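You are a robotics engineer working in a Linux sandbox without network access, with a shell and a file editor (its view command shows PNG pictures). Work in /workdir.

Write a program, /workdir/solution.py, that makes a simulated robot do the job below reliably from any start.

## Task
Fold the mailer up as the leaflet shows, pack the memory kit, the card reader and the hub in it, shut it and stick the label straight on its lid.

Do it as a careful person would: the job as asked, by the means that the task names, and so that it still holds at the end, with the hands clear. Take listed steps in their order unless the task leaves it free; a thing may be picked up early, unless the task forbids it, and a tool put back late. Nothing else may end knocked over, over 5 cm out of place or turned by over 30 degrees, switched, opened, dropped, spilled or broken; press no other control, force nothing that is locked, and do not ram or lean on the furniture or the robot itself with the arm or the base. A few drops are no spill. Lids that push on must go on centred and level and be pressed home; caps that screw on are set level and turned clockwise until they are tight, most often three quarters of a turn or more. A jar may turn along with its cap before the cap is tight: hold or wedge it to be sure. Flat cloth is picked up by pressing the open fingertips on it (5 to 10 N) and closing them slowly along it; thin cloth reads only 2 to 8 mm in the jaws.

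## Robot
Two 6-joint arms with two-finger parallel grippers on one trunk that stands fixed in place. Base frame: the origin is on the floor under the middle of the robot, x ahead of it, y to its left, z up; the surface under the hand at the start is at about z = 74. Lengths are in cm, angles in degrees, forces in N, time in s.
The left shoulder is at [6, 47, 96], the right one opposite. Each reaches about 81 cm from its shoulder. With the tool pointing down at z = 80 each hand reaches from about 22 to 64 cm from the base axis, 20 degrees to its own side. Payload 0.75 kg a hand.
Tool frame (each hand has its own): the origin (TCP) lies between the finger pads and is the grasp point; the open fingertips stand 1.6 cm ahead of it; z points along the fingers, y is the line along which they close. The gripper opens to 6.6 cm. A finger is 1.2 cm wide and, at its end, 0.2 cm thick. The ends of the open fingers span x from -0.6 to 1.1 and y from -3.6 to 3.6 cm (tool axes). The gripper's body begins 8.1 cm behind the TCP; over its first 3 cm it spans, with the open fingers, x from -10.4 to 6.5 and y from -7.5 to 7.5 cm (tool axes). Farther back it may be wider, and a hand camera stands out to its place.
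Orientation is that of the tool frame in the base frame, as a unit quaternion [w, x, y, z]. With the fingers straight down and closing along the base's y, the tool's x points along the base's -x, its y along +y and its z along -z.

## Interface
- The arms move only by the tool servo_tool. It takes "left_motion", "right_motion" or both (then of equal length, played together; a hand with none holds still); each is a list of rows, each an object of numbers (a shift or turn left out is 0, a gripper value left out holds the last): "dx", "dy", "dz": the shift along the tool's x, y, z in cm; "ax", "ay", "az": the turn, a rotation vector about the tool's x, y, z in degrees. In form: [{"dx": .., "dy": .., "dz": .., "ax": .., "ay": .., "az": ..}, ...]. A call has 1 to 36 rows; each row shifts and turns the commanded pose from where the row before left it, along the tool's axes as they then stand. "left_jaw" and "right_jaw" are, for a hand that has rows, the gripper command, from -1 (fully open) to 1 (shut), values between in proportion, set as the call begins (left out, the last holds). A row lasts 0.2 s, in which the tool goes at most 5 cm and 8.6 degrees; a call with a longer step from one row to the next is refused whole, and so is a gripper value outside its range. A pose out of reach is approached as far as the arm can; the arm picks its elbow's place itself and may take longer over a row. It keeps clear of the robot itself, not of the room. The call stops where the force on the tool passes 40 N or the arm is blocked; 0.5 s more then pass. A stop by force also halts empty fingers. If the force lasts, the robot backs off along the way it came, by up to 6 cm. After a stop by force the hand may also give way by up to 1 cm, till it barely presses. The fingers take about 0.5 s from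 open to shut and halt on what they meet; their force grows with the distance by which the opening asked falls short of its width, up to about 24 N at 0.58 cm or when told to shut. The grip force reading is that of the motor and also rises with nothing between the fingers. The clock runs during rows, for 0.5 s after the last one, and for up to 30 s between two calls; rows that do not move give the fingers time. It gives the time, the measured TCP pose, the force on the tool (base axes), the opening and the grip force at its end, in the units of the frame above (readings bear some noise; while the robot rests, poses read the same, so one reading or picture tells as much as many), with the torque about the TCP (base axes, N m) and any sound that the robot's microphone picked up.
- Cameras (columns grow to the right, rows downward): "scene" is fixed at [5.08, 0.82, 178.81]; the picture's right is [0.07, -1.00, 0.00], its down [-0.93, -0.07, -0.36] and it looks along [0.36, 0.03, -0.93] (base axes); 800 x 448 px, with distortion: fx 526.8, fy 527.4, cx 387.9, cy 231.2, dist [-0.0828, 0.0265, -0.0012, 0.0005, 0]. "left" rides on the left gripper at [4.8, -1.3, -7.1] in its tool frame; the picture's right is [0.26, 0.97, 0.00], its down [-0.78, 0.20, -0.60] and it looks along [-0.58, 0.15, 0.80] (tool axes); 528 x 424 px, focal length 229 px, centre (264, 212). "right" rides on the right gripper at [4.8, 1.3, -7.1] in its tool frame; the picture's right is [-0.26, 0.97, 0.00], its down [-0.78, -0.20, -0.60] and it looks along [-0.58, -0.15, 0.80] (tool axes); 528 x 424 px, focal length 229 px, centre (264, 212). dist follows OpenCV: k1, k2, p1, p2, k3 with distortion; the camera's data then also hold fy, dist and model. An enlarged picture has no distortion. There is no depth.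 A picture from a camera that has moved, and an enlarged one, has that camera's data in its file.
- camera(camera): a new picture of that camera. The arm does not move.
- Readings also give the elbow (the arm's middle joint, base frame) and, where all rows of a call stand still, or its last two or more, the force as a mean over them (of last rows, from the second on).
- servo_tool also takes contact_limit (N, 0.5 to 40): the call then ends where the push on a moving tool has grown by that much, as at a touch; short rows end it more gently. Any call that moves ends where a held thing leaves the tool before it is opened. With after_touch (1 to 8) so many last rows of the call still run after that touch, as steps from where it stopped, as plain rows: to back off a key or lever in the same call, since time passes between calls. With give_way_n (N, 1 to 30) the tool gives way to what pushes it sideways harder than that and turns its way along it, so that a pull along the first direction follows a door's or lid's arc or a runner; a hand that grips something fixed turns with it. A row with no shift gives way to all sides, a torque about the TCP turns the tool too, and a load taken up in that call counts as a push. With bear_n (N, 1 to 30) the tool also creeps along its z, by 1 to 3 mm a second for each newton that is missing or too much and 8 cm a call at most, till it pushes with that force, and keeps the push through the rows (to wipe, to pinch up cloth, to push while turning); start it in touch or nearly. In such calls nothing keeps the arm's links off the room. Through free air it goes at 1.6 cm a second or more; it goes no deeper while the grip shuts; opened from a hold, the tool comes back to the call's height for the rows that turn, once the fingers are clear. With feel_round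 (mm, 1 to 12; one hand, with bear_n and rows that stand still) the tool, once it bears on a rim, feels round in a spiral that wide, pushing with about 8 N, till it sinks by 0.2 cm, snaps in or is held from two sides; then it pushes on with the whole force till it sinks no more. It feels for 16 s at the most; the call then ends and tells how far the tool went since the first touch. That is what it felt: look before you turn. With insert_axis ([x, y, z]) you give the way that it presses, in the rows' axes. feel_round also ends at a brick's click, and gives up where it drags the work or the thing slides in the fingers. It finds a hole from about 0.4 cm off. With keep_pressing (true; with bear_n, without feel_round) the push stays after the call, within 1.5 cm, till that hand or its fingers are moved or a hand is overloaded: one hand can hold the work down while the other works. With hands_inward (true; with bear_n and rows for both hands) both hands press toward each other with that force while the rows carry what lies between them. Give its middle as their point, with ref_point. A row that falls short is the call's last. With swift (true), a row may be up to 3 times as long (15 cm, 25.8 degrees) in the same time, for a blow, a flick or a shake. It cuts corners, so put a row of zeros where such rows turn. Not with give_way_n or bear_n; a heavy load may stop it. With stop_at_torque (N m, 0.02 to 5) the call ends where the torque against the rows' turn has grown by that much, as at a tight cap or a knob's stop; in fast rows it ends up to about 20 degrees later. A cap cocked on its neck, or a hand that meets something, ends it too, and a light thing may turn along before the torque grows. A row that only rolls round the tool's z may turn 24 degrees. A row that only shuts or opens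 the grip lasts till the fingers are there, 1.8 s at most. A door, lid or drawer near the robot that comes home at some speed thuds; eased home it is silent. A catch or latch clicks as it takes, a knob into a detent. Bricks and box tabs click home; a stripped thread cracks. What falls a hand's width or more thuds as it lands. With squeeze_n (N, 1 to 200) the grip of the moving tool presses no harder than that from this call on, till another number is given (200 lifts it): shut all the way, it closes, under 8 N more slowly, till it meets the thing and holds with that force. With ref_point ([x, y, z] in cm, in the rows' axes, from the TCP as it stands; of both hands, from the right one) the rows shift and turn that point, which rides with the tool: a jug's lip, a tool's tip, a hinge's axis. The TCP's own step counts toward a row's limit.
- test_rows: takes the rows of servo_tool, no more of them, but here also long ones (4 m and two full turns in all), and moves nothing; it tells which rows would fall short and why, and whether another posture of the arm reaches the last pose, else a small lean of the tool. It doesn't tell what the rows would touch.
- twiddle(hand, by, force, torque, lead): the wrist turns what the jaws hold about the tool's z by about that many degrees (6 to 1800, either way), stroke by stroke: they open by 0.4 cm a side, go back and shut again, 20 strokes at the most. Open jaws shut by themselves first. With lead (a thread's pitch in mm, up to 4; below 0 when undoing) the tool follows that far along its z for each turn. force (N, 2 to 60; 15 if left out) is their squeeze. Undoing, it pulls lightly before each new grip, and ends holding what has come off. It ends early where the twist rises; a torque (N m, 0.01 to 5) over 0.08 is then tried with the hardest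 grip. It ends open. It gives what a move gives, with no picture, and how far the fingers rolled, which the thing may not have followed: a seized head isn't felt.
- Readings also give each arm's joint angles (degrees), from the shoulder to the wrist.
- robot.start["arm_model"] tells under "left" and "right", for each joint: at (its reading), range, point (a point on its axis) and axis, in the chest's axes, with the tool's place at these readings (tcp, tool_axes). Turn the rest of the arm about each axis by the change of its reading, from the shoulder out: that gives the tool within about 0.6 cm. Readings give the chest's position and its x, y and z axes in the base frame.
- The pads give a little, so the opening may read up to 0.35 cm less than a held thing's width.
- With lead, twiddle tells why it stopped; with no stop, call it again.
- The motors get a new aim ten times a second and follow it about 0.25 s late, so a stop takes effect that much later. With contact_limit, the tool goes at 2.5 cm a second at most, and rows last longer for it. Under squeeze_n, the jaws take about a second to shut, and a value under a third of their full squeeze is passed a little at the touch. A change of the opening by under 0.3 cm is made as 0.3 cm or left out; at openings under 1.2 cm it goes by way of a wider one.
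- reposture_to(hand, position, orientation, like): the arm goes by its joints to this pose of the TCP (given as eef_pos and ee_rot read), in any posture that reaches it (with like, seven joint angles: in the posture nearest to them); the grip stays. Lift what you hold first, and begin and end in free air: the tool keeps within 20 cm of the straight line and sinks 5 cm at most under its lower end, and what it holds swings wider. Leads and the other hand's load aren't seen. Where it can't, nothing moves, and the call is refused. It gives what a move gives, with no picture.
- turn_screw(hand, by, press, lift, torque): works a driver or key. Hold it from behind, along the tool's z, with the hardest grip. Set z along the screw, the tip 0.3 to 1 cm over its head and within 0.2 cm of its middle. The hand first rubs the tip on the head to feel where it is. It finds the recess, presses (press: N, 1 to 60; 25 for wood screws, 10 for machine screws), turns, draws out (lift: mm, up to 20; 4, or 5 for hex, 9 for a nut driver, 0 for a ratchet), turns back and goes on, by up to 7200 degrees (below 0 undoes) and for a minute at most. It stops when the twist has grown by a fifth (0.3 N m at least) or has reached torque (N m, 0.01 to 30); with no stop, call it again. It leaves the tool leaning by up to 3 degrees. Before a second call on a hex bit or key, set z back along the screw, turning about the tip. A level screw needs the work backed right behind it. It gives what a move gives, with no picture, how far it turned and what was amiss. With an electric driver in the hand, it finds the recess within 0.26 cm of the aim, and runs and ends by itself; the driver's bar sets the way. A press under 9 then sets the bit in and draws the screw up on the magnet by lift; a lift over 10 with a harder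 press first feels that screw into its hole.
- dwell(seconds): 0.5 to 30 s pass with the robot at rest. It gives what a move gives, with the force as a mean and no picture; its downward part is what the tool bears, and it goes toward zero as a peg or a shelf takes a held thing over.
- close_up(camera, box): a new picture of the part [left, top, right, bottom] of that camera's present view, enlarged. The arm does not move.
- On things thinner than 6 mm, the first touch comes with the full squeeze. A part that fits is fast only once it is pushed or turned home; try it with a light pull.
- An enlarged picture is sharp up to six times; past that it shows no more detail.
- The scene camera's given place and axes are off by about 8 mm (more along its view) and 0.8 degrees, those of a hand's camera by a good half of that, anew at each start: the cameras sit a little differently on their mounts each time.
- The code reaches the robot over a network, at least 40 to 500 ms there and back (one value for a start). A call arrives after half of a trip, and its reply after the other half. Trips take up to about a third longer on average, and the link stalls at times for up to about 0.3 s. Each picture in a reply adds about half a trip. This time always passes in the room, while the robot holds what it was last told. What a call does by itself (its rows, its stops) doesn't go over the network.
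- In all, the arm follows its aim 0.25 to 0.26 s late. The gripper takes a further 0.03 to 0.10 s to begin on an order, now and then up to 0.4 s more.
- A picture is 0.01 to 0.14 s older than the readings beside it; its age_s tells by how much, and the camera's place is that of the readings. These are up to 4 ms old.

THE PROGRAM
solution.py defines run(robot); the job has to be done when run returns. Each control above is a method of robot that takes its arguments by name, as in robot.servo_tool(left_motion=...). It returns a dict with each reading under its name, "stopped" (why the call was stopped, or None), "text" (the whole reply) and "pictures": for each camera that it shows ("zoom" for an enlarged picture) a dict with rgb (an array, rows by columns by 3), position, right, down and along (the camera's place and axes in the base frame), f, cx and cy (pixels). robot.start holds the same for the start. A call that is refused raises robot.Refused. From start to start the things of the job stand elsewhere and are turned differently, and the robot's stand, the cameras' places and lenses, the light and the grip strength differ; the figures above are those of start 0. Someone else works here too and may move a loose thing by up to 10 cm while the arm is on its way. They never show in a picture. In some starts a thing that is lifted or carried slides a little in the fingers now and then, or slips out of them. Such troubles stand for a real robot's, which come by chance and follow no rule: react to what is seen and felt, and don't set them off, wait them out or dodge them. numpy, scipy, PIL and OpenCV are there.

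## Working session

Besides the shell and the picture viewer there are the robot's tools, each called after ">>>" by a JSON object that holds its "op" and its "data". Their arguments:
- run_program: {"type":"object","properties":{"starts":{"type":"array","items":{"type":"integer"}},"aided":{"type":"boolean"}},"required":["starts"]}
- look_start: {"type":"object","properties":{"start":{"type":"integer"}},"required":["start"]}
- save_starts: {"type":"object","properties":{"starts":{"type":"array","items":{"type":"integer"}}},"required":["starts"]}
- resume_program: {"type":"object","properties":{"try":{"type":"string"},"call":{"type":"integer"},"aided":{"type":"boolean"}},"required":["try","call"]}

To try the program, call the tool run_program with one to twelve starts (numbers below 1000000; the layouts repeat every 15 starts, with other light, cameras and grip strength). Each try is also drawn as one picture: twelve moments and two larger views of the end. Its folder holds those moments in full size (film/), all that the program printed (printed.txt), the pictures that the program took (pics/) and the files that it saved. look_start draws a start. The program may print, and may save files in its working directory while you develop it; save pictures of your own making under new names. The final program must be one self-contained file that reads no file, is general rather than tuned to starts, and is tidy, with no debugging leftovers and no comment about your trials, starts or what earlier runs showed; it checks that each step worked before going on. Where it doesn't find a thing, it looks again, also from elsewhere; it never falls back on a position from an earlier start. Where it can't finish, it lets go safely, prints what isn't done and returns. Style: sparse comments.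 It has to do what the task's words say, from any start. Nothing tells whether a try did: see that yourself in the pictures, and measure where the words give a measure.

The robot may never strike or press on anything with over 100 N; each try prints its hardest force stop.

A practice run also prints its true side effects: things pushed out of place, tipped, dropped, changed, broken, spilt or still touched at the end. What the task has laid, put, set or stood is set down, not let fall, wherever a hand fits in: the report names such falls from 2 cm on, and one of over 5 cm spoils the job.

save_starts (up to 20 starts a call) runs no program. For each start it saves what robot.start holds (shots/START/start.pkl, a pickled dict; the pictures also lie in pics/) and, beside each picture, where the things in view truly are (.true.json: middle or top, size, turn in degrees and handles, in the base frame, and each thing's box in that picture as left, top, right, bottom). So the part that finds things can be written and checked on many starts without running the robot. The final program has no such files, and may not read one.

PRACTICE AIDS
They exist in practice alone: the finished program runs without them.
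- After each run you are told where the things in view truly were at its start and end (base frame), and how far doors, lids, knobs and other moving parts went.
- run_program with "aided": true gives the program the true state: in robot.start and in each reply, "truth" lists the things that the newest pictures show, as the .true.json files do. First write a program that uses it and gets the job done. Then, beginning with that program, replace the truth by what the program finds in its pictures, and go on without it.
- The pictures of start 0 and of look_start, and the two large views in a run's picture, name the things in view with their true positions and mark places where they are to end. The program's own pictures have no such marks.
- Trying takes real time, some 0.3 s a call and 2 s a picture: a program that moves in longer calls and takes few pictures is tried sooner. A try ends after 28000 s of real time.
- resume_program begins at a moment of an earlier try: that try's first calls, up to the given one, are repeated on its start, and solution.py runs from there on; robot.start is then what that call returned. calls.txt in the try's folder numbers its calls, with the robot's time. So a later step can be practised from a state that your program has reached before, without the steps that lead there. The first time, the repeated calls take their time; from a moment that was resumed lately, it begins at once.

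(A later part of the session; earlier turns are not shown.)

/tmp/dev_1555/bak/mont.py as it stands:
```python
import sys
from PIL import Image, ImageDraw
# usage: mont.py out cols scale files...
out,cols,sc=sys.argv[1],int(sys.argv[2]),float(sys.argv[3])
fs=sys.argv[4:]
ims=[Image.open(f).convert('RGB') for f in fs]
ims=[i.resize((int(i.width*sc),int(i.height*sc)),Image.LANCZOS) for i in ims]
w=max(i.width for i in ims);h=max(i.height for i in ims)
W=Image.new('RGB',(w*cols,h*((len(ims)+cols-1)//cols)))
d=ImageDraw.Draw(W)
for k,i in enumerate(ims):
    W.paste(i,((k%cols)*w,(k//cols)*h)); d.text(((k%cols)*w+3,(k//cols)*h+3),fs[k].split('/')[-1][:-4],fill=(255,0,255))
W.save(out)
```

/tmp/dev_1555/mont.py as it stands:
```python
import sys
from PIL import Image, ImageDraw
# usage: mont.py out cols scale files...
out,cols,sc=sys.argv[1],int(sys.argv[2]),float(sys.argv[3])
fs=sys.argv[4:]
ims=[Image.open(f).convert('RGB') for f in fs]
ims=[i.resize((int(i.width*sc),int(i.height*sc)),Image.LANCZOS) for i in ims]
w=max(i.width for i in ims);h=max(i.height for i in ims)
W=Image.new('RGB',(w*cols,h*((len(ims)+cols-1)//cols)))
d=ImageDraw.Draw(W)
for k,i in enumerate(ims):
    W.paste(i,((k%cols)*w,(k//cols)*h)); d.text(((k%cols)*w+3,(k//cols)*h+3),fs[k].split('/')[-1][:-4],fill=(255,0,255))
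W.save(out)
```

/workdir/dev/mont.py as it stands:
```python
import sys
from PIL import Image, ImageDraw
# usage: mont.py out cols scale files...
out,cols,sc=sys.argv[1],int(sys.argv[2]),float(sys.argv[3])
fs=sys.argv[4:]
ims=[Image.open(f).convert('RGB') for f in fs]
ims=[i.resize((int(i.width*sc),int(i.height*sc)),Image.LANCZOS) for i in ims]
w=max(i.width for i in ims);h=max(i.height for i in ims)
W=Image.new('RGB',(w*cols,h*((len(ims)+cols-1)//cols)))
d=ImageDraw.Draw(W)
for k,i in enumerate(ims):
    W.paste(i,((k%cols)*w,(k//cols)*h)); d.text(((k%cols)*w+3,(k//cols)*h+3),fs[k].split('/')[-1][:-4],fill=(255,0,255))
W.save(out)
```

```bash
cd /workdir/runs; for d in 144*; do cut -c1-330 $d/log.txt; ls $d/pics; done; python ../dev/mont.py /tmp/a.png 2 0.8 144*/pics/*_zoom.png 144*/pics/*_left.png
```

```text
time: 891.1 None 6.61
    . look (32.9, 4.5, 74.1, -87.0, 0) front=88 back=88 lid=-38 innerR=16 earFR=96 earBR=90 outerL=90 topL=92 innerL=89 earFL=90 earBL=90 | l[-8.   0.4  7.3][0. 0. 0.][-2 -4 16] r[15.7 -6.  12.7][0. 0. 0.][-3  3 -2]
468_zoom.json
468_zoom.png
469_left.json
469_left.png
```

View /tmp/a.png

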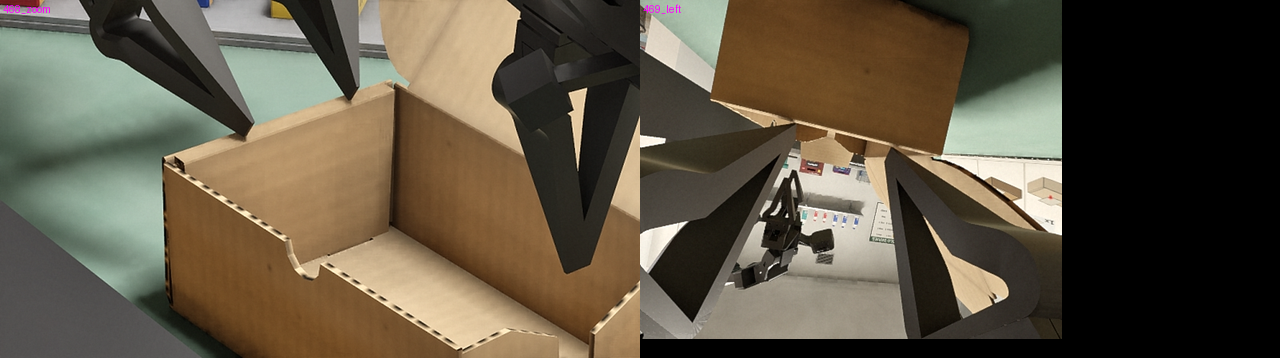

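```bash
cd /workdir && cp dev/final_v3.py solution.py && wc solution.py && ls dev && grep -n "^def \|^class \|    def " dev/fold.py
```

```text
  2385  13413 104441 solution.py
bak
base.py
c1.py
c2.py
c3.py
c4.py
c5.py
cfg.py
cfg_a.py
cfg_adopt.py
cfg_b.py
data.py
dbg.py
dry.py
e1.py
e10.py
e11.py
e12.py
e13.py
e14.py
e15.py
e16.py
e17.py
e18.py
e19.py
e2.py
e20.py
e21.py
e22.py
e23.py
e3.py
e4.py
e5.py
e6.py
e7.py
e8.py
e9.py
ends.py
ex.py
ex_066.py
final.py
final_v1.py
final_v2.py
final_v3.py
fmt.py
fold.py
job.py
job_042.py
job_066.py
kin.py
l.sh
last.sh
lay.py
lay2.py
lf.sh
load.py
ls.sh
main.py
match.py
mk.sh
model.py
model_066.py
mont.py
mot.py
mot_066.py
names.py
odd.py
off.py
pk.py
place.py
plan.py
q.sh
rect.py
s.sh
same.py
sl.py
sr.py
steps.py
tplan.py
tslab.py
tv.sh
tvis.py
v1.py
v10.py
v11.py
v12.py
v2.py
v3.py
v4.py
v5.py
v6.py
v7.py
v8.py
v9.py
vis.py
vis_066.py
vis_v1.py
w.sh
1:def outward(h,lean=0,tv=0,roll=0): return ori(90-SIDE[h]*(90+roll),SIDE[h]*lean,tv)
2:def across(h,lean=0,tv=0): return ori(-90,SIDE[h]*lean,tv)
3:def letter(h): return h[0].upper()
4:def proud(R,normal,length):
8:def viewpoint(h,kind='side'):
13:class Folder(Bot):
16:    def park(s):
19:    def take_views(s,kinds):
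24:    def pinch(s,h):
26:    def hold(s,h,p,R,width,force):
31:    def unhold(s,h):
33:    def release(s,h):
35:    def bear_down(s,h,arc,angle,goal):
44:    def front_wall(s,h,o,push=12):
48:        def arc(a):
53:        def holder(a): return (*H,(0,-np.interp(a,[30,60,130],[arc(a0)[2][1]*.7,3,1]),-17))
62:    def back_wall(s,h,o):
70:    def lid_tool(s,h,a,lean=0,tv=0): return Rz(-SIDE[h]*np.degrees(np.arctan(.35*max(cs(a)[0],0))))@outward(h,lean,tv)
71:    def prise_lid(s,h,o,push=10):
73:        def arc(a):
80:    def raise_lid(s,h,o):
82:        def arc(a):
92:    def haul_back(s,h,o):
94:        def at(a,lid): return on_panel(dict(back=a,lid=lid-a),'lid',sd*8.3,16.6),outward(h,25,90-lid)
95:        def arc(a):
98:        def reached(p,R):
100:        def ease(a): return *at(a,np.interp(a,[95,130,166],[58,62,80])),(0,0,np.interp(a,[130,166],[0,-12]))
108:    def fold_ear(s,h,o,wall,top=168):
110:        def arc(e,off=0,load=1):
119:    def square_walls(s,h,o):
124:            def arc(a): return on_panel({wall:a,ear:90},ear,sd*12.4,vs*9.5),R,ramp(a,a0,a0+6)*np.array([0,-vs*2.5,-9])
129:    def tuck_ears(s,h):
133:    def side_wall(s,h,o):
142:    def prise_side(s,h,o,push=8):
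144:        def arc(a):
151:    def raise_side(s,h):
153:        def arc(a):
160:    def raise_tent(s,h,a0,width):
163:        def arc(a): return on_panel({n:a},n,sd*14.7,0,0),across(h,np.interp(a,[60,90],[45,35]),np.interp(a,[60,90],[0,-6])),(-sd*2*ramp(a,a0,a0+15),0,0)
166:    def roll_side(s,h,o):
170:        def shape(t):
199:    def lock_tabs(s,h):
207:    def seat(s,h,force=18,u=8.4,v=0,width=5,skew=0):
211:    def fold_wing(s,h,o):
214:        def arc(w,off=0,load=1):
223:    def fold_flap(s,h,o):
226:        def at(L,tilt): return on_panel(dict(back=90,lid=L),'flap',-sd*1,22.6,.35),outward(h,np.interp(tilt,[20,50],[12,5]),-tilt)
227:        def arc(k,load=1): return *at(L0+k*(-62-L0),20+k*39),np.array([0,3,-3*k])*load
233:    def shut(s,h,o):
238:    def step_aside(s,o):
240:    def bring_lid(s,h,o,L0):
243:        def arc(L,load=1):
254:    def tuck_lid(s,h,o,L0):
257:        def arc(t):
271:    def press_lid(s,h,L0):
272:        def arc(L): return on_panel(dict(back=90,lid=L),'lid',0,20.3,0),outward(h,10),(0,0,-12*ramp(L,L0-5,90))
275:    def item_path(s,h):
278:    def lay_label(s,h,o,p=LABEL_SPOT+LABEL_GRIP,R=LABEL_TOOL):
```

```bash
cd /workdir && ls | head -50; ls tries 2>/dev/null | tail -30
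```

```text
dev
old
pics
runs
shots
solution.py
start0
```

```bash
cd /workdir && sed -n 1,62p dev/fold.py; echo ......; sed -n 129,212p dev/fold.py
```

```text
def outward(h,lean=0,tv=0,roll=0): return ori(90-SIDE[h]*(90+roll),SIDE[h]*lean,tv)
def across(h,lean=0,tv=0): return ori(-90,SIDE[h]*lean,tv)
def letter(h): return h[0].upper()
def proud(R,normal,length):
    """How far the last stretch of the shut fingers stands out from their tip along a normal."""
    x,y,z=normal@R; return max(abs(x)*(.6+.3*t)+abs(y)*(.2+.4*t)-z*t for t in(0,length))
VIEWPOINTS={'side':(17,-2,15,outward,20),'front':(11,-6,14,across,12),'end':(19,-6,12,across,8),'rear':(16,12,13,outward,20),'aft':(18,4,14,outward,20)}
def viewpoint(h,kind='side'):
    u,v,z,facing,lean=VIEWPOINTS[kind]
    return np.array([SIDE[h]*u,v,z],float),facing(h,lean)
WALL_JAW=2.75
LABEL_SPOT=np.array([1,-.3,6.65]); LABEL_GRIP=np.array([1.6,-3.1,0]); LABEL_TOOL=Rz(-10)@across('right',70)
class Folder(Bot):
    """The folding moves: one hand works while the other holds the mailer down."""
    prised=False; pressed=False; overfolds=0; repeats=0; ridge=8.75
    def park(s):
        for h in list(s.held): s.release(h)
        s.tip(left=0,right=0); s.mv(free=True,jaw=dict(left=OPEN,right=OPEN),**{h:viewpoint(h) for h in HANDS})
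    def take_views(s,kinds):
        free=[h for h in HANDS if h not in s.held]; views=[]; s.tip(**dict.fromkeys(free,0))
        for kind in kinds:
            s.mv(free=True,jaw=dict.fromkeys(free,OPEN),**{h:viewpoint(h,kind) for h in free}); views+=[s.hand_view(h) for h in free]
        return views
    def pinch(s,h):
        s.grip(**{h:0}); return s.arm[h].width>.05
    def hold(s,h,p,R,width,force):
        if s.held.get(h)!=p:
            for k in list(s.held): s.release(k)
            s.tip(**{h:0}); s.mv(free=True,jaw={h:width},**{h:[((SIDE[h]*9,-1,14),R),(np.add(p,[0,0,8]),R)]}); s.land(**{h:(p,R)}); s.held[h]=p
        s.press(**{h:(0,0,-force)})
    def unhold(s,h):
        s.held.pop(h,None); s.press(**{h:(0,0,0)}); p,R=s.at(h); s.mv(free=True,**{h:(p+[0,0,3],R)})
    def release(s,h):
        s.unhold(h); p,R=s.at(h); s.mv(free=True,**{h:[((p[0]+SIDE[h]*2,min(p[1],0),11),R),viewpoint(h)]})
    def bear_down(s,h,arc,angle,goal):
        """Presses on along the arc till the crease is at the goal or gives no more; returns the angle reached."""
        force=14; seen=[]
        for _ in range(24):
            a=angle(*s.at(h,True)); seen.append(a)
            if a>goal or len(seen)>6 and a<seen[-4]+.5: break
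            force=np.clip(force+np.clip(30-np.linalg.norm(s.r[h+'_force']),-3,3),10,28); p,R,F=arc(min(a+5,goal+2))
            if s.mv(rows=4,force={h:np.array(F)*force/np.linalg.norm(F)},**{h:(p,R)}): force-=8
        return a
    def front_wall(s,h,o,push=12):
        """Prises the edge of the flat wall off the table, or, once there is a gap, bends the wall over."""
        sd=SIDE[h]; a0=max(s.st['front'],0); first=a0<3 or a0<12 and not s.prised; s.prised=first; gap=min(6.4*cs(a0)[1],2); u=sd*4.5
        s.hold(o,(-sd*1,5.8,.3),outward(o,38),OPEN,17); H=s.at(o); s.tip(**{h:sd*3.3})
        def arc(a):
            c,n=cs(a); F=np.interp(a,[0,25,60],[push,push*.85,0])*np.interp(a0,[2,8],[1,.6]); N=np.interp(a,[a0,a0+8],[0,4.5])
            below=np.interp(a,[50,90],[gap+.05,1.2]); edge=on_panel(dict(front=min(a,90)),'front',u,np.interp(a,[25,60],[-11.4,-11.6]),0)-[0,0,below]
            face=on_panel(dict(front=a),'front',u,np.interp(a,[90,130],[-10.6,-11]),0)
            return edge if a<=90 else face,outward(h,np.interp(a,[30,90],[0,22]),np.interp(a,[0,30],[-7,-2])),(0,F*c+N*n*np.interp(a,[132,145],[1,.6]),-F*n+N*c)
        def holder(a): return (*H,(0,-np.interp(a,[30,60,130],[arc(a0)[2][1]*.7,3,1]),-17))
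        p,R,F=arc(a0); s.mv(free=True,jaw={h:OPEN},**{h:((sd*8,-11,10),outward(h,10))})
        s.feel(h,p+[0,-1.6,0],R); s.mv(step=.3,**{h:(p+[0,-.6,0],R)}); s.mv(step=.3,force={h:F,o:holder(0)[2]},**{h:(p,R),o:(None,None)})
        s.path(steps(a0,30 if first else 135,3),**{h:arc,o:holder})
        if not first:
            reached=s.bear_down(h,arc,lambda p,R:np.degrees(np.arctan2(p[2]-.3,-5.41-p[1])),150)
            s.overfolds+=1; s.path(steps(reached,105,6),**{h:lambda a:(*arc(a)[:2],(0,0,0))})
        p,R=s.at(h); s.mv(free=True,force={h:(0,0,0),o:(0,0,-17)},**{h:[(p+[0,-1.5,2],R),(p+[sd*2,-1.5,5],outward(h,20))],o:(None,None)})
        s.observe('side',**dict(front=6) if first else dict(front=85,earFL=-8,earFR=-8))
    def back_wall(s,h,o):
......
    def tuck_ears(s,h):
        sd=SIDE[h]; R=outward(h,45); s.tip(**{h:0}); s.mv(free=True,jaw={h:4},**{h:[((sd*15,0,9),R),((sd*12,0,2.7),R)]})
        s.mv(step=.6,force={h:(-sd*3,0,0)},**{h:((sd*7.2,0,2.7),R)}); s.mv(step=.6,force={h:(0,0,0)},**{h:((sd*11,0,2.7),R)})
        s.mv(free=True,**{h:((sd*15,0,9),R)})
    def side_wall(s,h,o):
        n=letter(h)
        if s.st['outer'+n]>22: return s.roll_side(h,o)
        s.hold(o,(SIDE[o]*3,-1,.3),across(o,5,-10),2.5,17)
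        if s.st['inner'+n]>6:
            s.raise_side(h); s.observe('end',**{'outer'+n:34,'top'+n:-3,'inner'+n:s.st['inner'+n]+4})
        else:
            if h=='right': s.tuck_ears(h)
            s.prise_side(h,o); s.observe('end',**{'inner'+n:13})
    def prise_side(s,h,o,push=8):
        sd=SIDE[h]; n='inner'+letter(h); s.tip(**{h:-sd*3.3}); s.mv(free=True,jaw={h:OPEN},**{h:((sd*22,0,10),across(h))})
        def arc(a):
            c,k=cs(a); N=np.interp(a,[0,12],[0,3.3]); F=np.interp(a,[0,35,60],[push,push,push*.6])
            return on_panel({n:a},n,sd*22.3,0)-[0,0,np.interp(a,[0,60],[.2,.4])],across(h,np.interp(a,[0,14],[7,0])),(-sd*(F*c+N*k),0,-F*k+N*c)
        p,R,F=arc(0); s.feel(h,p+[sd*1.4,0,0],R); s.mv(step=.3,**{h:(p+[sd*.4,0,0],R)}); s.mv(step=.3,force={h:F,o:(sd*5,0,-17)},**{h:(p,R),o:(None,None)})
        a=45; s.path(steps(0,a,3),**{h:arc})
        while a<64 and s.at(h,True)[0][2]<4.3: s.path(steps(a,a+3,1.5),**{h:arc}); a+=3
        s.mv(free=True,step=1.5,force={h:(0,0,0),o:(0,0,-17)},**{h:(s.at(h)[0]+[sd*3,0,1.5],across(h,10)),o:(None,None)})
    def raise_side(s,h):
        sd=SIDE[h]; n=letter(h); s.tip(**{h:-sd*3.3}); c0=s.st['inner'+n]; c1=10+c0/.56; gap=min(6.2*cs(c0)[1]-.1,1.8)
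        def arc(a):
            g={'outer'+n:max(a,0),'top'+n:np.interp(a,[-10,14,40],[0,10,6]),'inner'+n:np.interp(a,[-10,14,40],[c0,c1,c1-5])}; t=sum(g.values())
            edge=on_panel(g,'inner'+n,sd*22.7,0,0)-[0,0,gap]; face=on_panel(g,'inner'+n,sd*(22.7-gap),0,0)
            return edge if t<90 else face,across(h,np.interp(t,[60,100],[8,15])),np.interp(a,[-10,10,30,70],[0,1,.7,.5])*np.array([-sd*4,0,1.5])
        p,R,_=arc(-10); s.mv(free=True,jaw={h:OPEN},**{h:(p+[sd*1.3,0,8],R)}); s.land(**{h:(p+[sd*1.3,0,0],R)}); s.mv(step=.5,**{h:(p,R)})
        s.path(steps(-10,70,2.5),**{h:arc})
        s.path(steps(70,35,6),**{h:lambda a:(arc(a)[0]+[sd*(70-a)/12,0,0],arc(a)[1],(0,0,0))}); s.mv(free=True,**{h:(s.at(h)[0]+[sd*2,0,5],None)})
    def raise_tent(s,h,a0,width):
        """Pushes up a side wall whose inner wall is already bent over, and closes the fingers to either side of its ridge."""
        sd=SIDE[h]; n='outer'+letter(h); s.tip(**{h:-sd*3.3})
        def arc(a): return on_panel({n:a},n,sd*14.7,0,0),across(h,np.interp(a,[60,90],[45,35]),np.interp(a,[60,90],[0,-6])),(-sd*2*ramp(a,a0,a0+15),0,0)
        p,R,_=arc(a0-15); s.mv(free=True,jaw={h:OPEN},**{h:[(p+[sd*4,0,7],R),(p+[sd*2,0,2],R)]}); s.mv(step=.7,**{h:(p,R)}); s.path(steps(a0-15,90,4),**{h:arc})
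        for w in steps(OPEN,width,1.2): s.tip(**{h:-sd*w/2}); s.mv(jaw={h:w},**{h:arc(90)[:2]})
    def roll_side(s,h,o):
        """Rolls the inner wall over the ears, pinches it to the outer wall and presses the ridge till both tabs click."""
        sd=SIDE[h]; n=letter(h); a0=s.st['outer'+n]; tented=s.st['top'+n]+s.st['inner'+n]>60
        c0=min(s.st['inner'+n],30); c1=min(10+c0/.56,48); t0=min(a0,55)+c0; t1=96+c0+(c1-c0)*.35; t2=104+c1; t3=178+c1
        def shape(t):
            a=np.interp(t,[t0,t1],[t0-c0,91]); b=np.interp(t,[t0,t1,t2,t3],[0,5,13,87]); lean=np.interp(t,[185,225,250,270],[35,15,3,5])
            d=np.interp(t,[95,118],[1.7,1.1])
            if t>=180:
                d=np.interp(t,[200,235],[1.1,1.25])/cs(min(t,252)-180)[0]; d=np.interp(t,[252,270],[d,4.7])
            wall,origin=panel_frames({'outer'+n:a,'top'+n:b,'inner'+n:t-a-b})['inner'+n]; p=wall@[sd*(16.5+d),0,0]+origin; edge=wall@[sd*22.7,0,0]+origin
            if t<80: p[2]=max(p[2],edge[2]-3.3); p[0]=edge[0]-sd*(edge[2]-p[2])*.2
            if t2+12<t<=252: p[0]=sd*(9.48-WALL_JAW*cs(lean)[0])
            N=np.interp(t,[t0,t1,t2,t2+15],[0,3,24/(d+.5),21/(d+.5)]); T=np.interp(t,[t1,t2,200,230],[0,.25,.25,.5])*N
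            inward=np.interp(t,[150,170,195,235,252],[0,2,5,4,0]); push=wall@[sd*T,0,N]*[1-ramp(t,180,195),1,1]-[sd*inward,0,0]
            return p,across(h,lean,np.interp(t,[150,205],[0,-10])),push,(9.48-sd*p[0])/cs(lean)[0]
        if s.st['outer'+letter(o)]<80: s.hold(o,(-sd*4.3,-.6,.3),across(o,18,-11),0,20)
        else:
            if o in s.held: s.release(o)
            s.seat(o,15,8.3)
        if a0>78: s.repeats+=1
        else: s.repeats=s.clicks=0
        stages=[181,252,257,262,270]
        if tented: s.raise_tent(h,a0,shape(stages[0])[3])
        else:
            p,R,_,_=shape(t0); off=np.array([sd*2,0,3*max(-cs(t0)[0],0)]); s.tip(**{h:sd*1.8}); stages.insert(0,t2+12)
            s.mv(free=True,jaw={h:3.6},**{h:[(p+off+[sd*.5,0,6],R),(p+off,R)]}); s.mv(step=.5,**{h:(p,R)}); s.path(steps(t0,stages[0],3),**{h:shape})
        for start,end in zip(stages,stages[1:]):
            w=shape(end)[3]; s.tip(**{h:sd*w/2}); s.path(steps(start,end,3),jaw={h:w},**{h:shape})
        s.lock_tabs(h); s.unhold(o); s.mv(free=True,**{o:(s.at(o)[0]+[0,0,6],None)}); s.park()
        if s.repeats and s.clicks<2: s.seat(h,20,8); s.unhold(h); s.park()
        s.observe('front','side',front=88,back=86,**{'outer'+n:90,'top'+n:88,'inner'+n:92,'earF'+n:90,'earB'+n:90})
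        s.locked[h]=s.st['outer'+n]>78 and (s.clicks>1 or s.repeats>1)
        if s.locked[h] and s.clicks<2: print(f'The {h} side wall stands, but its tabs were not both heard to click.')
    def lock_tabs(s,h):
        """Rocks the pinched wall till its tabs are over their slots and presses it down; one that is flat already is kept under load."""
        s.grip(**{h:0}); s.tip(**{h:0}); p=s.at(h)[0]+[0,0,s.lag(h)[2]]; load=16*(s.arm[h].width<1.2)
        for push in(14,15,16,17,18) if s.arm[h].width<2.3 else ():
            for lean in 12,3: s.mv(force={h:(0,0,-load)},turn=5,**{h:(p,across(h,lean,-10))})
            s.mv(force={h:(0,0,-push)},turn=3,**{h:(p-[0,0,.7],across(h,-4,-10))})
            if s.clicks>1: break
        s.mv(force={h:(0,0,0)},**{h:(s.at(h,True)[0],across(h,0,-10))}); s.grip(**{h:3.6}); s.mv(free=True,**{h:(s.at(h)[0]+[0,1.2,7],None)})
    def seat(s,h,force=18,u=8.4,v=0,width=5,skew=0):
        """Presses two fingertips on the ridge of a side wall."""
        sd=SIDE[h]; R=Rz(-sd*skew)@outward(h,55); s.tip(**{h:0}); p=np.array([sd*u,v,7.05])
        s.mv(free=True,jaw={h:width},**{h:(p+[0,0,4],R)}); s.land(**{h:(p,R)}); s.press(**{h:(0,0,-force)})
    def fold_wing(s,h,o):
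        """Bends a wing of the lid in, following the lid as it sways."""
```

```bash
cd /workdir && cat dev/steps.py
```

```text
class Step:
    """A move, the hands that may make it, and tests of whether it has worked and whether that still holds later on."""
    def __init__(s,name,move,hands,done,kept=None,tries=5,rehearsed=None,move_cost=.5):
        s.name=name; s.move=move; s.hands=hands; s.done=done; s.kept=kept or done; s.tries=tries; s.rehearsed=rehearsed or move; s.move_cost=move_cost
def beyond(**limits): return lambda job:any(job.st[k]>v for k,v in limits.items())
def always(job): return True
def ear_step(h,wall):
    ear='ear'+letter(wall)+letter(h)
    return Step(f'folding the {h} {wall} ear in',partial(Folder.fold_ear,wall=wall),[BY[h]],beyond(**{ear:70}),beyond(**{ear:50,'outer'+letter(h):22}),6)
def side_step(h):
    up=beyond(**{'outer'+letter(h):78})
    return Step(f'locking the {h} side wall',Folder.side_wall,[BY[h]],lambda job:job.locked.get(h),up,9)
def wing_step(h):
    wing='wing'+letter(h)
    return Step(f'folding the {h} wing',Folder.fold_wing,[BY[h]],beyond(**{wing:78}),always)
def pack_step(name):
    return Step(f'packing the {name}',partial(Job.pack,name=name),[BY['left']],lambda job:name in job.packed,tries=6,rehearsed=Rehearsal.pack)
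STEPS=[Step('raising the front wall',Folder.front_wall,[BY['left']],lambda job:job.st['front']>(80.5 if job.overfolds<3 else 70),beyond(front=35),9),
       Step('raising the back wall',Folder.back_wall,list(BY.values()),beyond(back=70),beyond(back=35),8),
       *[ear_step(h,wall) for h in HANDS for wall in('front','back')],
       Step('squaring the walls',Folder.square_walls,[BY['right']],always,lambda job:job.st['outerL']>78 or min(job.st['front'],job.st['back'])>80,12),
       side_step('left'),side_step('right'),wing_step('right'),wing_step('left'),
       Step('folding the flap',Folder.fold_flap,[BY['left']],beyond(flap=50),always),
       *map(pack_step,ITEMS),
       Step('shutting the lid',Folder.shut,[BY['left']],lambda job:job.pressed and job.st['lid']>78,beyond(lid=72),11),
       Step('sticking the label on',Job.stick_label,[BY['right']],lambda job:job.labelled,tries=3,rehearsed=Folder.lay_label,move_cost=3)]
```

```bash
cd /workdir && cat dev/mot.py; cat dev/mk.sh; cat dev/cfg_b.py; ls runs | tail -8
```

```text
FRICTION=np.array([.3,.58,.53,.28,.18,.36])
STIFF=np.radians([71,250,240,60,75,16])
HANDS=('left','right')
SIDE={'left':-1,'right':1}
OPEN=6.6; FULL_SQUEEZE=200
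class Stuck(Exception):
    """The job cannot go on."""
class Arm:
    """Turns poses and forces into commands that allow for the sag, friction and give of the joints."""
    def __init__(s,name,start):
        s.name=name; s.model=Chain(start['arm_model'][name],np.array(start['chest position'])); s.chain=s.model
        s.read(start); s.aim=s.q.copy(); s.slip=np.array([0,-1.,0,0,0,0]); s.force=np.zeros(3); s.tip=np.array([.32,0,1.6])
        s.cmd=s.model.fk(s.command(s.aim))
        v=View(start['pictures'][name]); p,R=s.model.fk(s.q); s.eye=R.T@(v.pos0-p),R.T@v.R0; s.fix=np.zeros(15)
    def corrected(s,fix):
        c=copy.copy(s.model); c.at=c.at-fix[:6]; c.point=c.point+fix[12:]; c.tcp=c.tcp+fix[12:]; return c
    def camera(s,q,fix=None):
        fix=s.fix if fix is None else fix; p,R=s.corrected(fix).fk(q)
        return p+R@(s.eye[0]+fix[9:12]),R@Rv(fix[6:9])@s.eye[1],p
    def read(s,r):
        q=np.array(r[s.name+'_joint angles'])[[0,1,3,4,5,6]]
        s.raw=np.array(r[s.name+'_eef_pos']),qR(r[s.name+'_ee_rot'])
        s.q=.5*(q+s.model.ik(s.raw,q)); s.width=r[s.name+'_grip_width']
    def command(s,q):
        p,R,pts,axs=s.model.frames(q)
        def torque(x,f,n=6): return np.einsum('ij,ij->i',np.cross(x-pts,f),axs)/100*(np.arange(6)<n)
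        weights=(pts[2],4,2),(pts[4],5,4),(p-12*R[:,2],1,6); sag=sum(torque(x,[0,0,-w],n) for x,w,n in weights)
        return q+FRICTION*s.slip+(torque(p+R@s.tip,s.force)-sag)/STIFF
    def step(s,pose,force):
        q=s.chain.ik(pose,s.aim); s.slip=np.clip(s.slip+(q-s.aim)/.12,-1,1); s.aim=q; s.force=force
        return s.model.fk(s.command(q))
    def row(s,to):
        p,R=s.cmd; s.cmd=to
        return dict(zip(('dx','dy','dz','ax','ay','az'),map(float,(*(R.T@(to[0]-p)),*rv(R.T@to[1])))))
    def pose(s): return s.chain.fk(s.aim)
    def now(s): return s.chain.fk(s.q)
def line(a,b,n):
    d=rv(a[1].T@b[1]); return [(a[0]+(b[0]-a[0])*t,a[1]@Rv(d*t)) for t in np.arange(1,n+1)/n]
def rows_between(a,b,step,turn): return int(np.ceil(max(np.linalg.norm(b[0]-a[0])/step,np.linalg.norm(rv(a[1].T@b[1]))/turn)))
def steps(a,b,step): return np.linspace(a,b,int(np.ceil(abs(b-a)/step))+1)[1:]
class Bot:
    """Moves the fingertips through points given in the mailer's frame."""
    clicks=0; carrying=False; scene_sd=.8,.8
    def __init__(s,robot):
        s.robot=robot; s.r=robot.start; s.arm={h:Arm(h,s.r) for h in HANDS}; s.st=dict(x=36.,y=4.,yaw=-90.,**dict.fromkeys(HINGES,0.)); s.scene_fix=np.zeros(6)
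        s.scene=s.r['pictures']['scene']; s.gain={k:white_balance(pic) for k,pic in s.r['pictures'].items()}; s.held={}; s.locked={}; s.frame()
    def frame(s,st=None):
        st=st or s.st; s.c=np.array([st['x'],st['y'],TABLE]); s.G=Rz(st['yaw'])
    def play(s,paths,forces,jaw=None,free=False,squeeze=None):
        """Plays the paths, pushing with the forces; returns why they were stopped, if they were."""
        grips={h+'_jaw':float(np.clip(1-2*w/OPEN,-1,1)) for h,w in(jaw or {}).items()}
        if squeeze: grips['squeeze_n']=squeeze
        todo={}; tries=0
        for h,v in paths.items():
            a=s.arm[h]; todo[h]=[a.step((s.c+s.G@(p-R@a.tip),s.G@R),f) for (p,R),f in zip(v,forces[h])]
        while any(todo.values()):
            last={h:s.arm[h].cmd for h in todo}; cmds={h:[] for h in todo}
            for to in zip(*todo.values()):
                n=max(1,*(rows_between(last[h],pose,4.8,8.4) for h,pose in zip(todo,to)))
                for h,pose in zip(todo,to): cmds[h]+=line(last[h],pose,n); last[h]=pose
            before={h:a.cmd for h,a in s.arm.items()}
            s.r=s.robot.servo_tool(**{h+'_motion':[s.arm[h].row(c) for c in v[:36]] for h,v in cmds.items()},**grips)
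            stop=s.r['stopped']; s.clicks+=s.r['text'].count('click'); todo={h:v[36:] for h,v in cmds.items()}
            for a in s.arm.values(): a.read(s.r)
            if not stop: continue
            for a in s.arm.values(): a.cmd=a.raw
            tries+=1
            if s.carrying or 'left the tool' not in s.r['text'] or tries>3:
                for a in s.arm.values(): a.aim=a.q.copy(); a.force=np.zeros(3)
                return stop
            row=re.search(r'stopped in row (\d+)',s.r['text']); k=int(row[1])-1 if row else 0; n=len(next(iter(cmds.values())))
            todo={h:[cmds[h][i] if h in cmds else before[h] for i in[k,*range(k,n)]] for h in HANDS}
        if free:
            for h in paths:
                a=s.arm[h]; a.cmd=a.model.fk(a.command(a.aim)+.6*(a.q-a.aim)*(np.abs(a.slip)>.99))
    def at(s,h,real=False):
        a=s.arm[h]; p,R=a.now() if real else a.pose(); return s.G.T@(p+R@a.tip-s.c),s.G.T@R
    def lag(s,h): return s.at(h,True)[0]-s.at(h)[0]
    def tip(s,**t):
        """Sets the point that is steered: a fingertip, by its offset along the line of closing."""
        for h,y in t.items(): s.arm[h].tip=np.array([.32,y,1.6])
    def mv(s,step=3.,jaw=None,force=(),free=False,turn=6.,squeeze=None,rows=2,**to):
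        """Moves each named hand straight through one or more (point, axes); None stands for no change."""
        to={h:v if isinstance(v,list) else [v] for h,v in to.items()}
        segs=max(map(len,to.values())); cur={h:s.at(h) for h in to}; paths={h:[] for h in to}
        for i in range(segs):
            nxt={h:v[min(i,len(v)-1)] for h,v in to.items()}
            nxt={h:(cur[h][0] if p is None else np.array(p,float),cur[h][1] if R is None else R) for h,(p,R) in nxt.items()}
            n=max(1 if segs>1 else rows,*(rows_between(cur[h],nxt[h],step,turn) for h in to))
            for h in to: paths[h]+=line(cur[h],nxt[h],n)
            cur=nxt
        forces={}
        for h,v in paths.items():
            f0=s.arm[h].force; f1=s.G@np.array(force[h],float) if h in force else f0
            forces[h]=[f0+(f1-f0)*min(1,(k+1)/min(len(v),4)) for k in range(len(v))]
        return s.play(paths,forces,jaw,free,squeeze)
    def path(s,A,jaw=None,**fn):
        """Moves each named hand along its arc, a function that gives (point, axes, force) for each of the values."""
        P={h:[f(a) for a in A] for h,f in fn.items()}
        return s.play({h:[(np.array(p[0],float),p[1]) for p in v] for h,v in P.items()},{h:[s.G@np.array(p[2],float) for p in v] for h,v in P.items()},jaw)
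    def press(s,**f): return s.mv(rows=4,force=f,**{h:(None,None) for h in f})
    def grip(s,**j): return s.mv(rows=3,jaw=j,**{h:(None,None) for h in j})
    def land(s,**to):
        for z in (4,1.2): s.mv(free=True,step=2 if z==4 else 1,**{h:(np.add(p,[0,0,z]),R) for h,(p,R) in to.items()})
        return s.mv(step=.4,**to)
    def feel(s,h,p,R):
        """Touches the table and corrects the arm's height by it."""
        p=np.array([p[0],p[1],0.]); a=s.arm[h]; s.land(**{h:(p+[0,0,.3],R)})
        for z in(-.2,-.5,-.8):
            s.mv(step=.15,force={h:(0,0,-4)},**{h:(p+[0,0,z],R)})
            if s.lag(h)[2]>.15: break
        dz=s.at(h,True)[0][2]; a.fix[14]-=dz; a.chain=a.corrected(a.fix)
        s.mv(force={h:(0,0,-1)},**{h:(p,R)})
    def hand_view(s,h,sd=(.3,.15)):
        a=s.arm[h]; r=s.robot.camera(camera=h); v=View(r['pictures'][h],s.gain[h],sd); v.q=a.q.copy()
        v.pos0,v.R0,v.pivot=a.camera(v.q); return v
    def scene_view(s,P=None,size=None):
        if P is None: pic=s.robot.camera(camera='scene')['pictures']['scene']
        else:
            v=View(s.scene); v.fix=s.scene_fix; x,y=v.project(np.array(P,float)); rows,cols=v.shape
            dy=min(v.pic['f']*size/v.local(P)[2]/2,rows/2); dx=dy*cols/rows; x=np.clip(x,dx,cols-dx); y=np.clip(y,dy,rows-dy)
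            box=[int(x-dx),int(y-dy),int(x+dx),int(y+dy)]; pic=s.robot.close_up(camera='scene',box=box)['pictures']['zoom']
        v=View(pic,s.gain['scene'],s.scene_sd); v.fix=s.scene_fix.copy(); return v
cd /workdir/dev; cat base.py kin.py model.py vis.py match.py mot.py fold.py place.py job.py steps.py ex.py $@ > ../solution.py
def run(robot):
    j=pick_state(robot); adopt(j,robot.start); j.st.update(x=32.4,y=5.8,yaw=-86.5); j.frame(); log(robot.start['text'][:200].split('\n')[0],robot.start['stopped'],j.arm['right'].width)
    j.tip(right=j.arm['right'].width/2,left=0); j.last={}; j.peek('look'); Job.hand_view(j,'left')
139_start228
139_start229
139_start230
140_start224
141_start224
142_start224
143_start224
144_start224
```

```bash
cd /workdir/runs && ls 139_start224 139_start224/film | head -40; sed -n 405,422p 139_start224/calls.txt | cut -c1-260; cat 139_start224/printed.txt | tail; ls 142_start224 143_start224 144_start224
```

```text
139_start224:
calls.txt
film
film.png
pics
printed.txt
solution.py

139_start224/film:
00_0s.png
01_44s.png
02_98s.png
03_144s.png
04_238s.png
05_368s.png
06_566s.png
07_738s.png
08_913s.png
09_1066s.png
10_1313s.png
11_1578s.png
405 876.5 s servo_tool
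406 877.9 s servo_tool
407 882.5 s servo_tool
408 884.7 s servo_tool
409 886.1 s servo_tool
410 887.7 s servo_tool
411 889.3 s servo_tool
412 891.1 s servo_tool
413 893.7 s servo_tool
414 895.7 s servo_tool
415 903.9 s servo_tool
416 906.7 s servo_tool
417 912.5 s servo_tool
418 913.9 s servo_tool
419 915.3 s servo_tool
420 916.9 s servo_tool
421 918.7 s servo_tool
422 920.2 s servo_tool
Stopped: locking the right side wall did not work.
Not done: locking the right side wall, folding the right wing, folding the left wing, folding the flap, packing the memory kit, packing the card reader, packing the hub, shutting the lid, sticking the label on
142_start224:
calls.txt
data.pkl
film
film.png
log.txt
pics
printed.txt
solution.py

143_start224:
calls.txt
data.pkl
film
film.png
log.txt
pics
printed.txt
solution.py

144_start224:
calls.txt
data.pkl
film
film.png
log.txt
pics
printed.txt
solution.py
```

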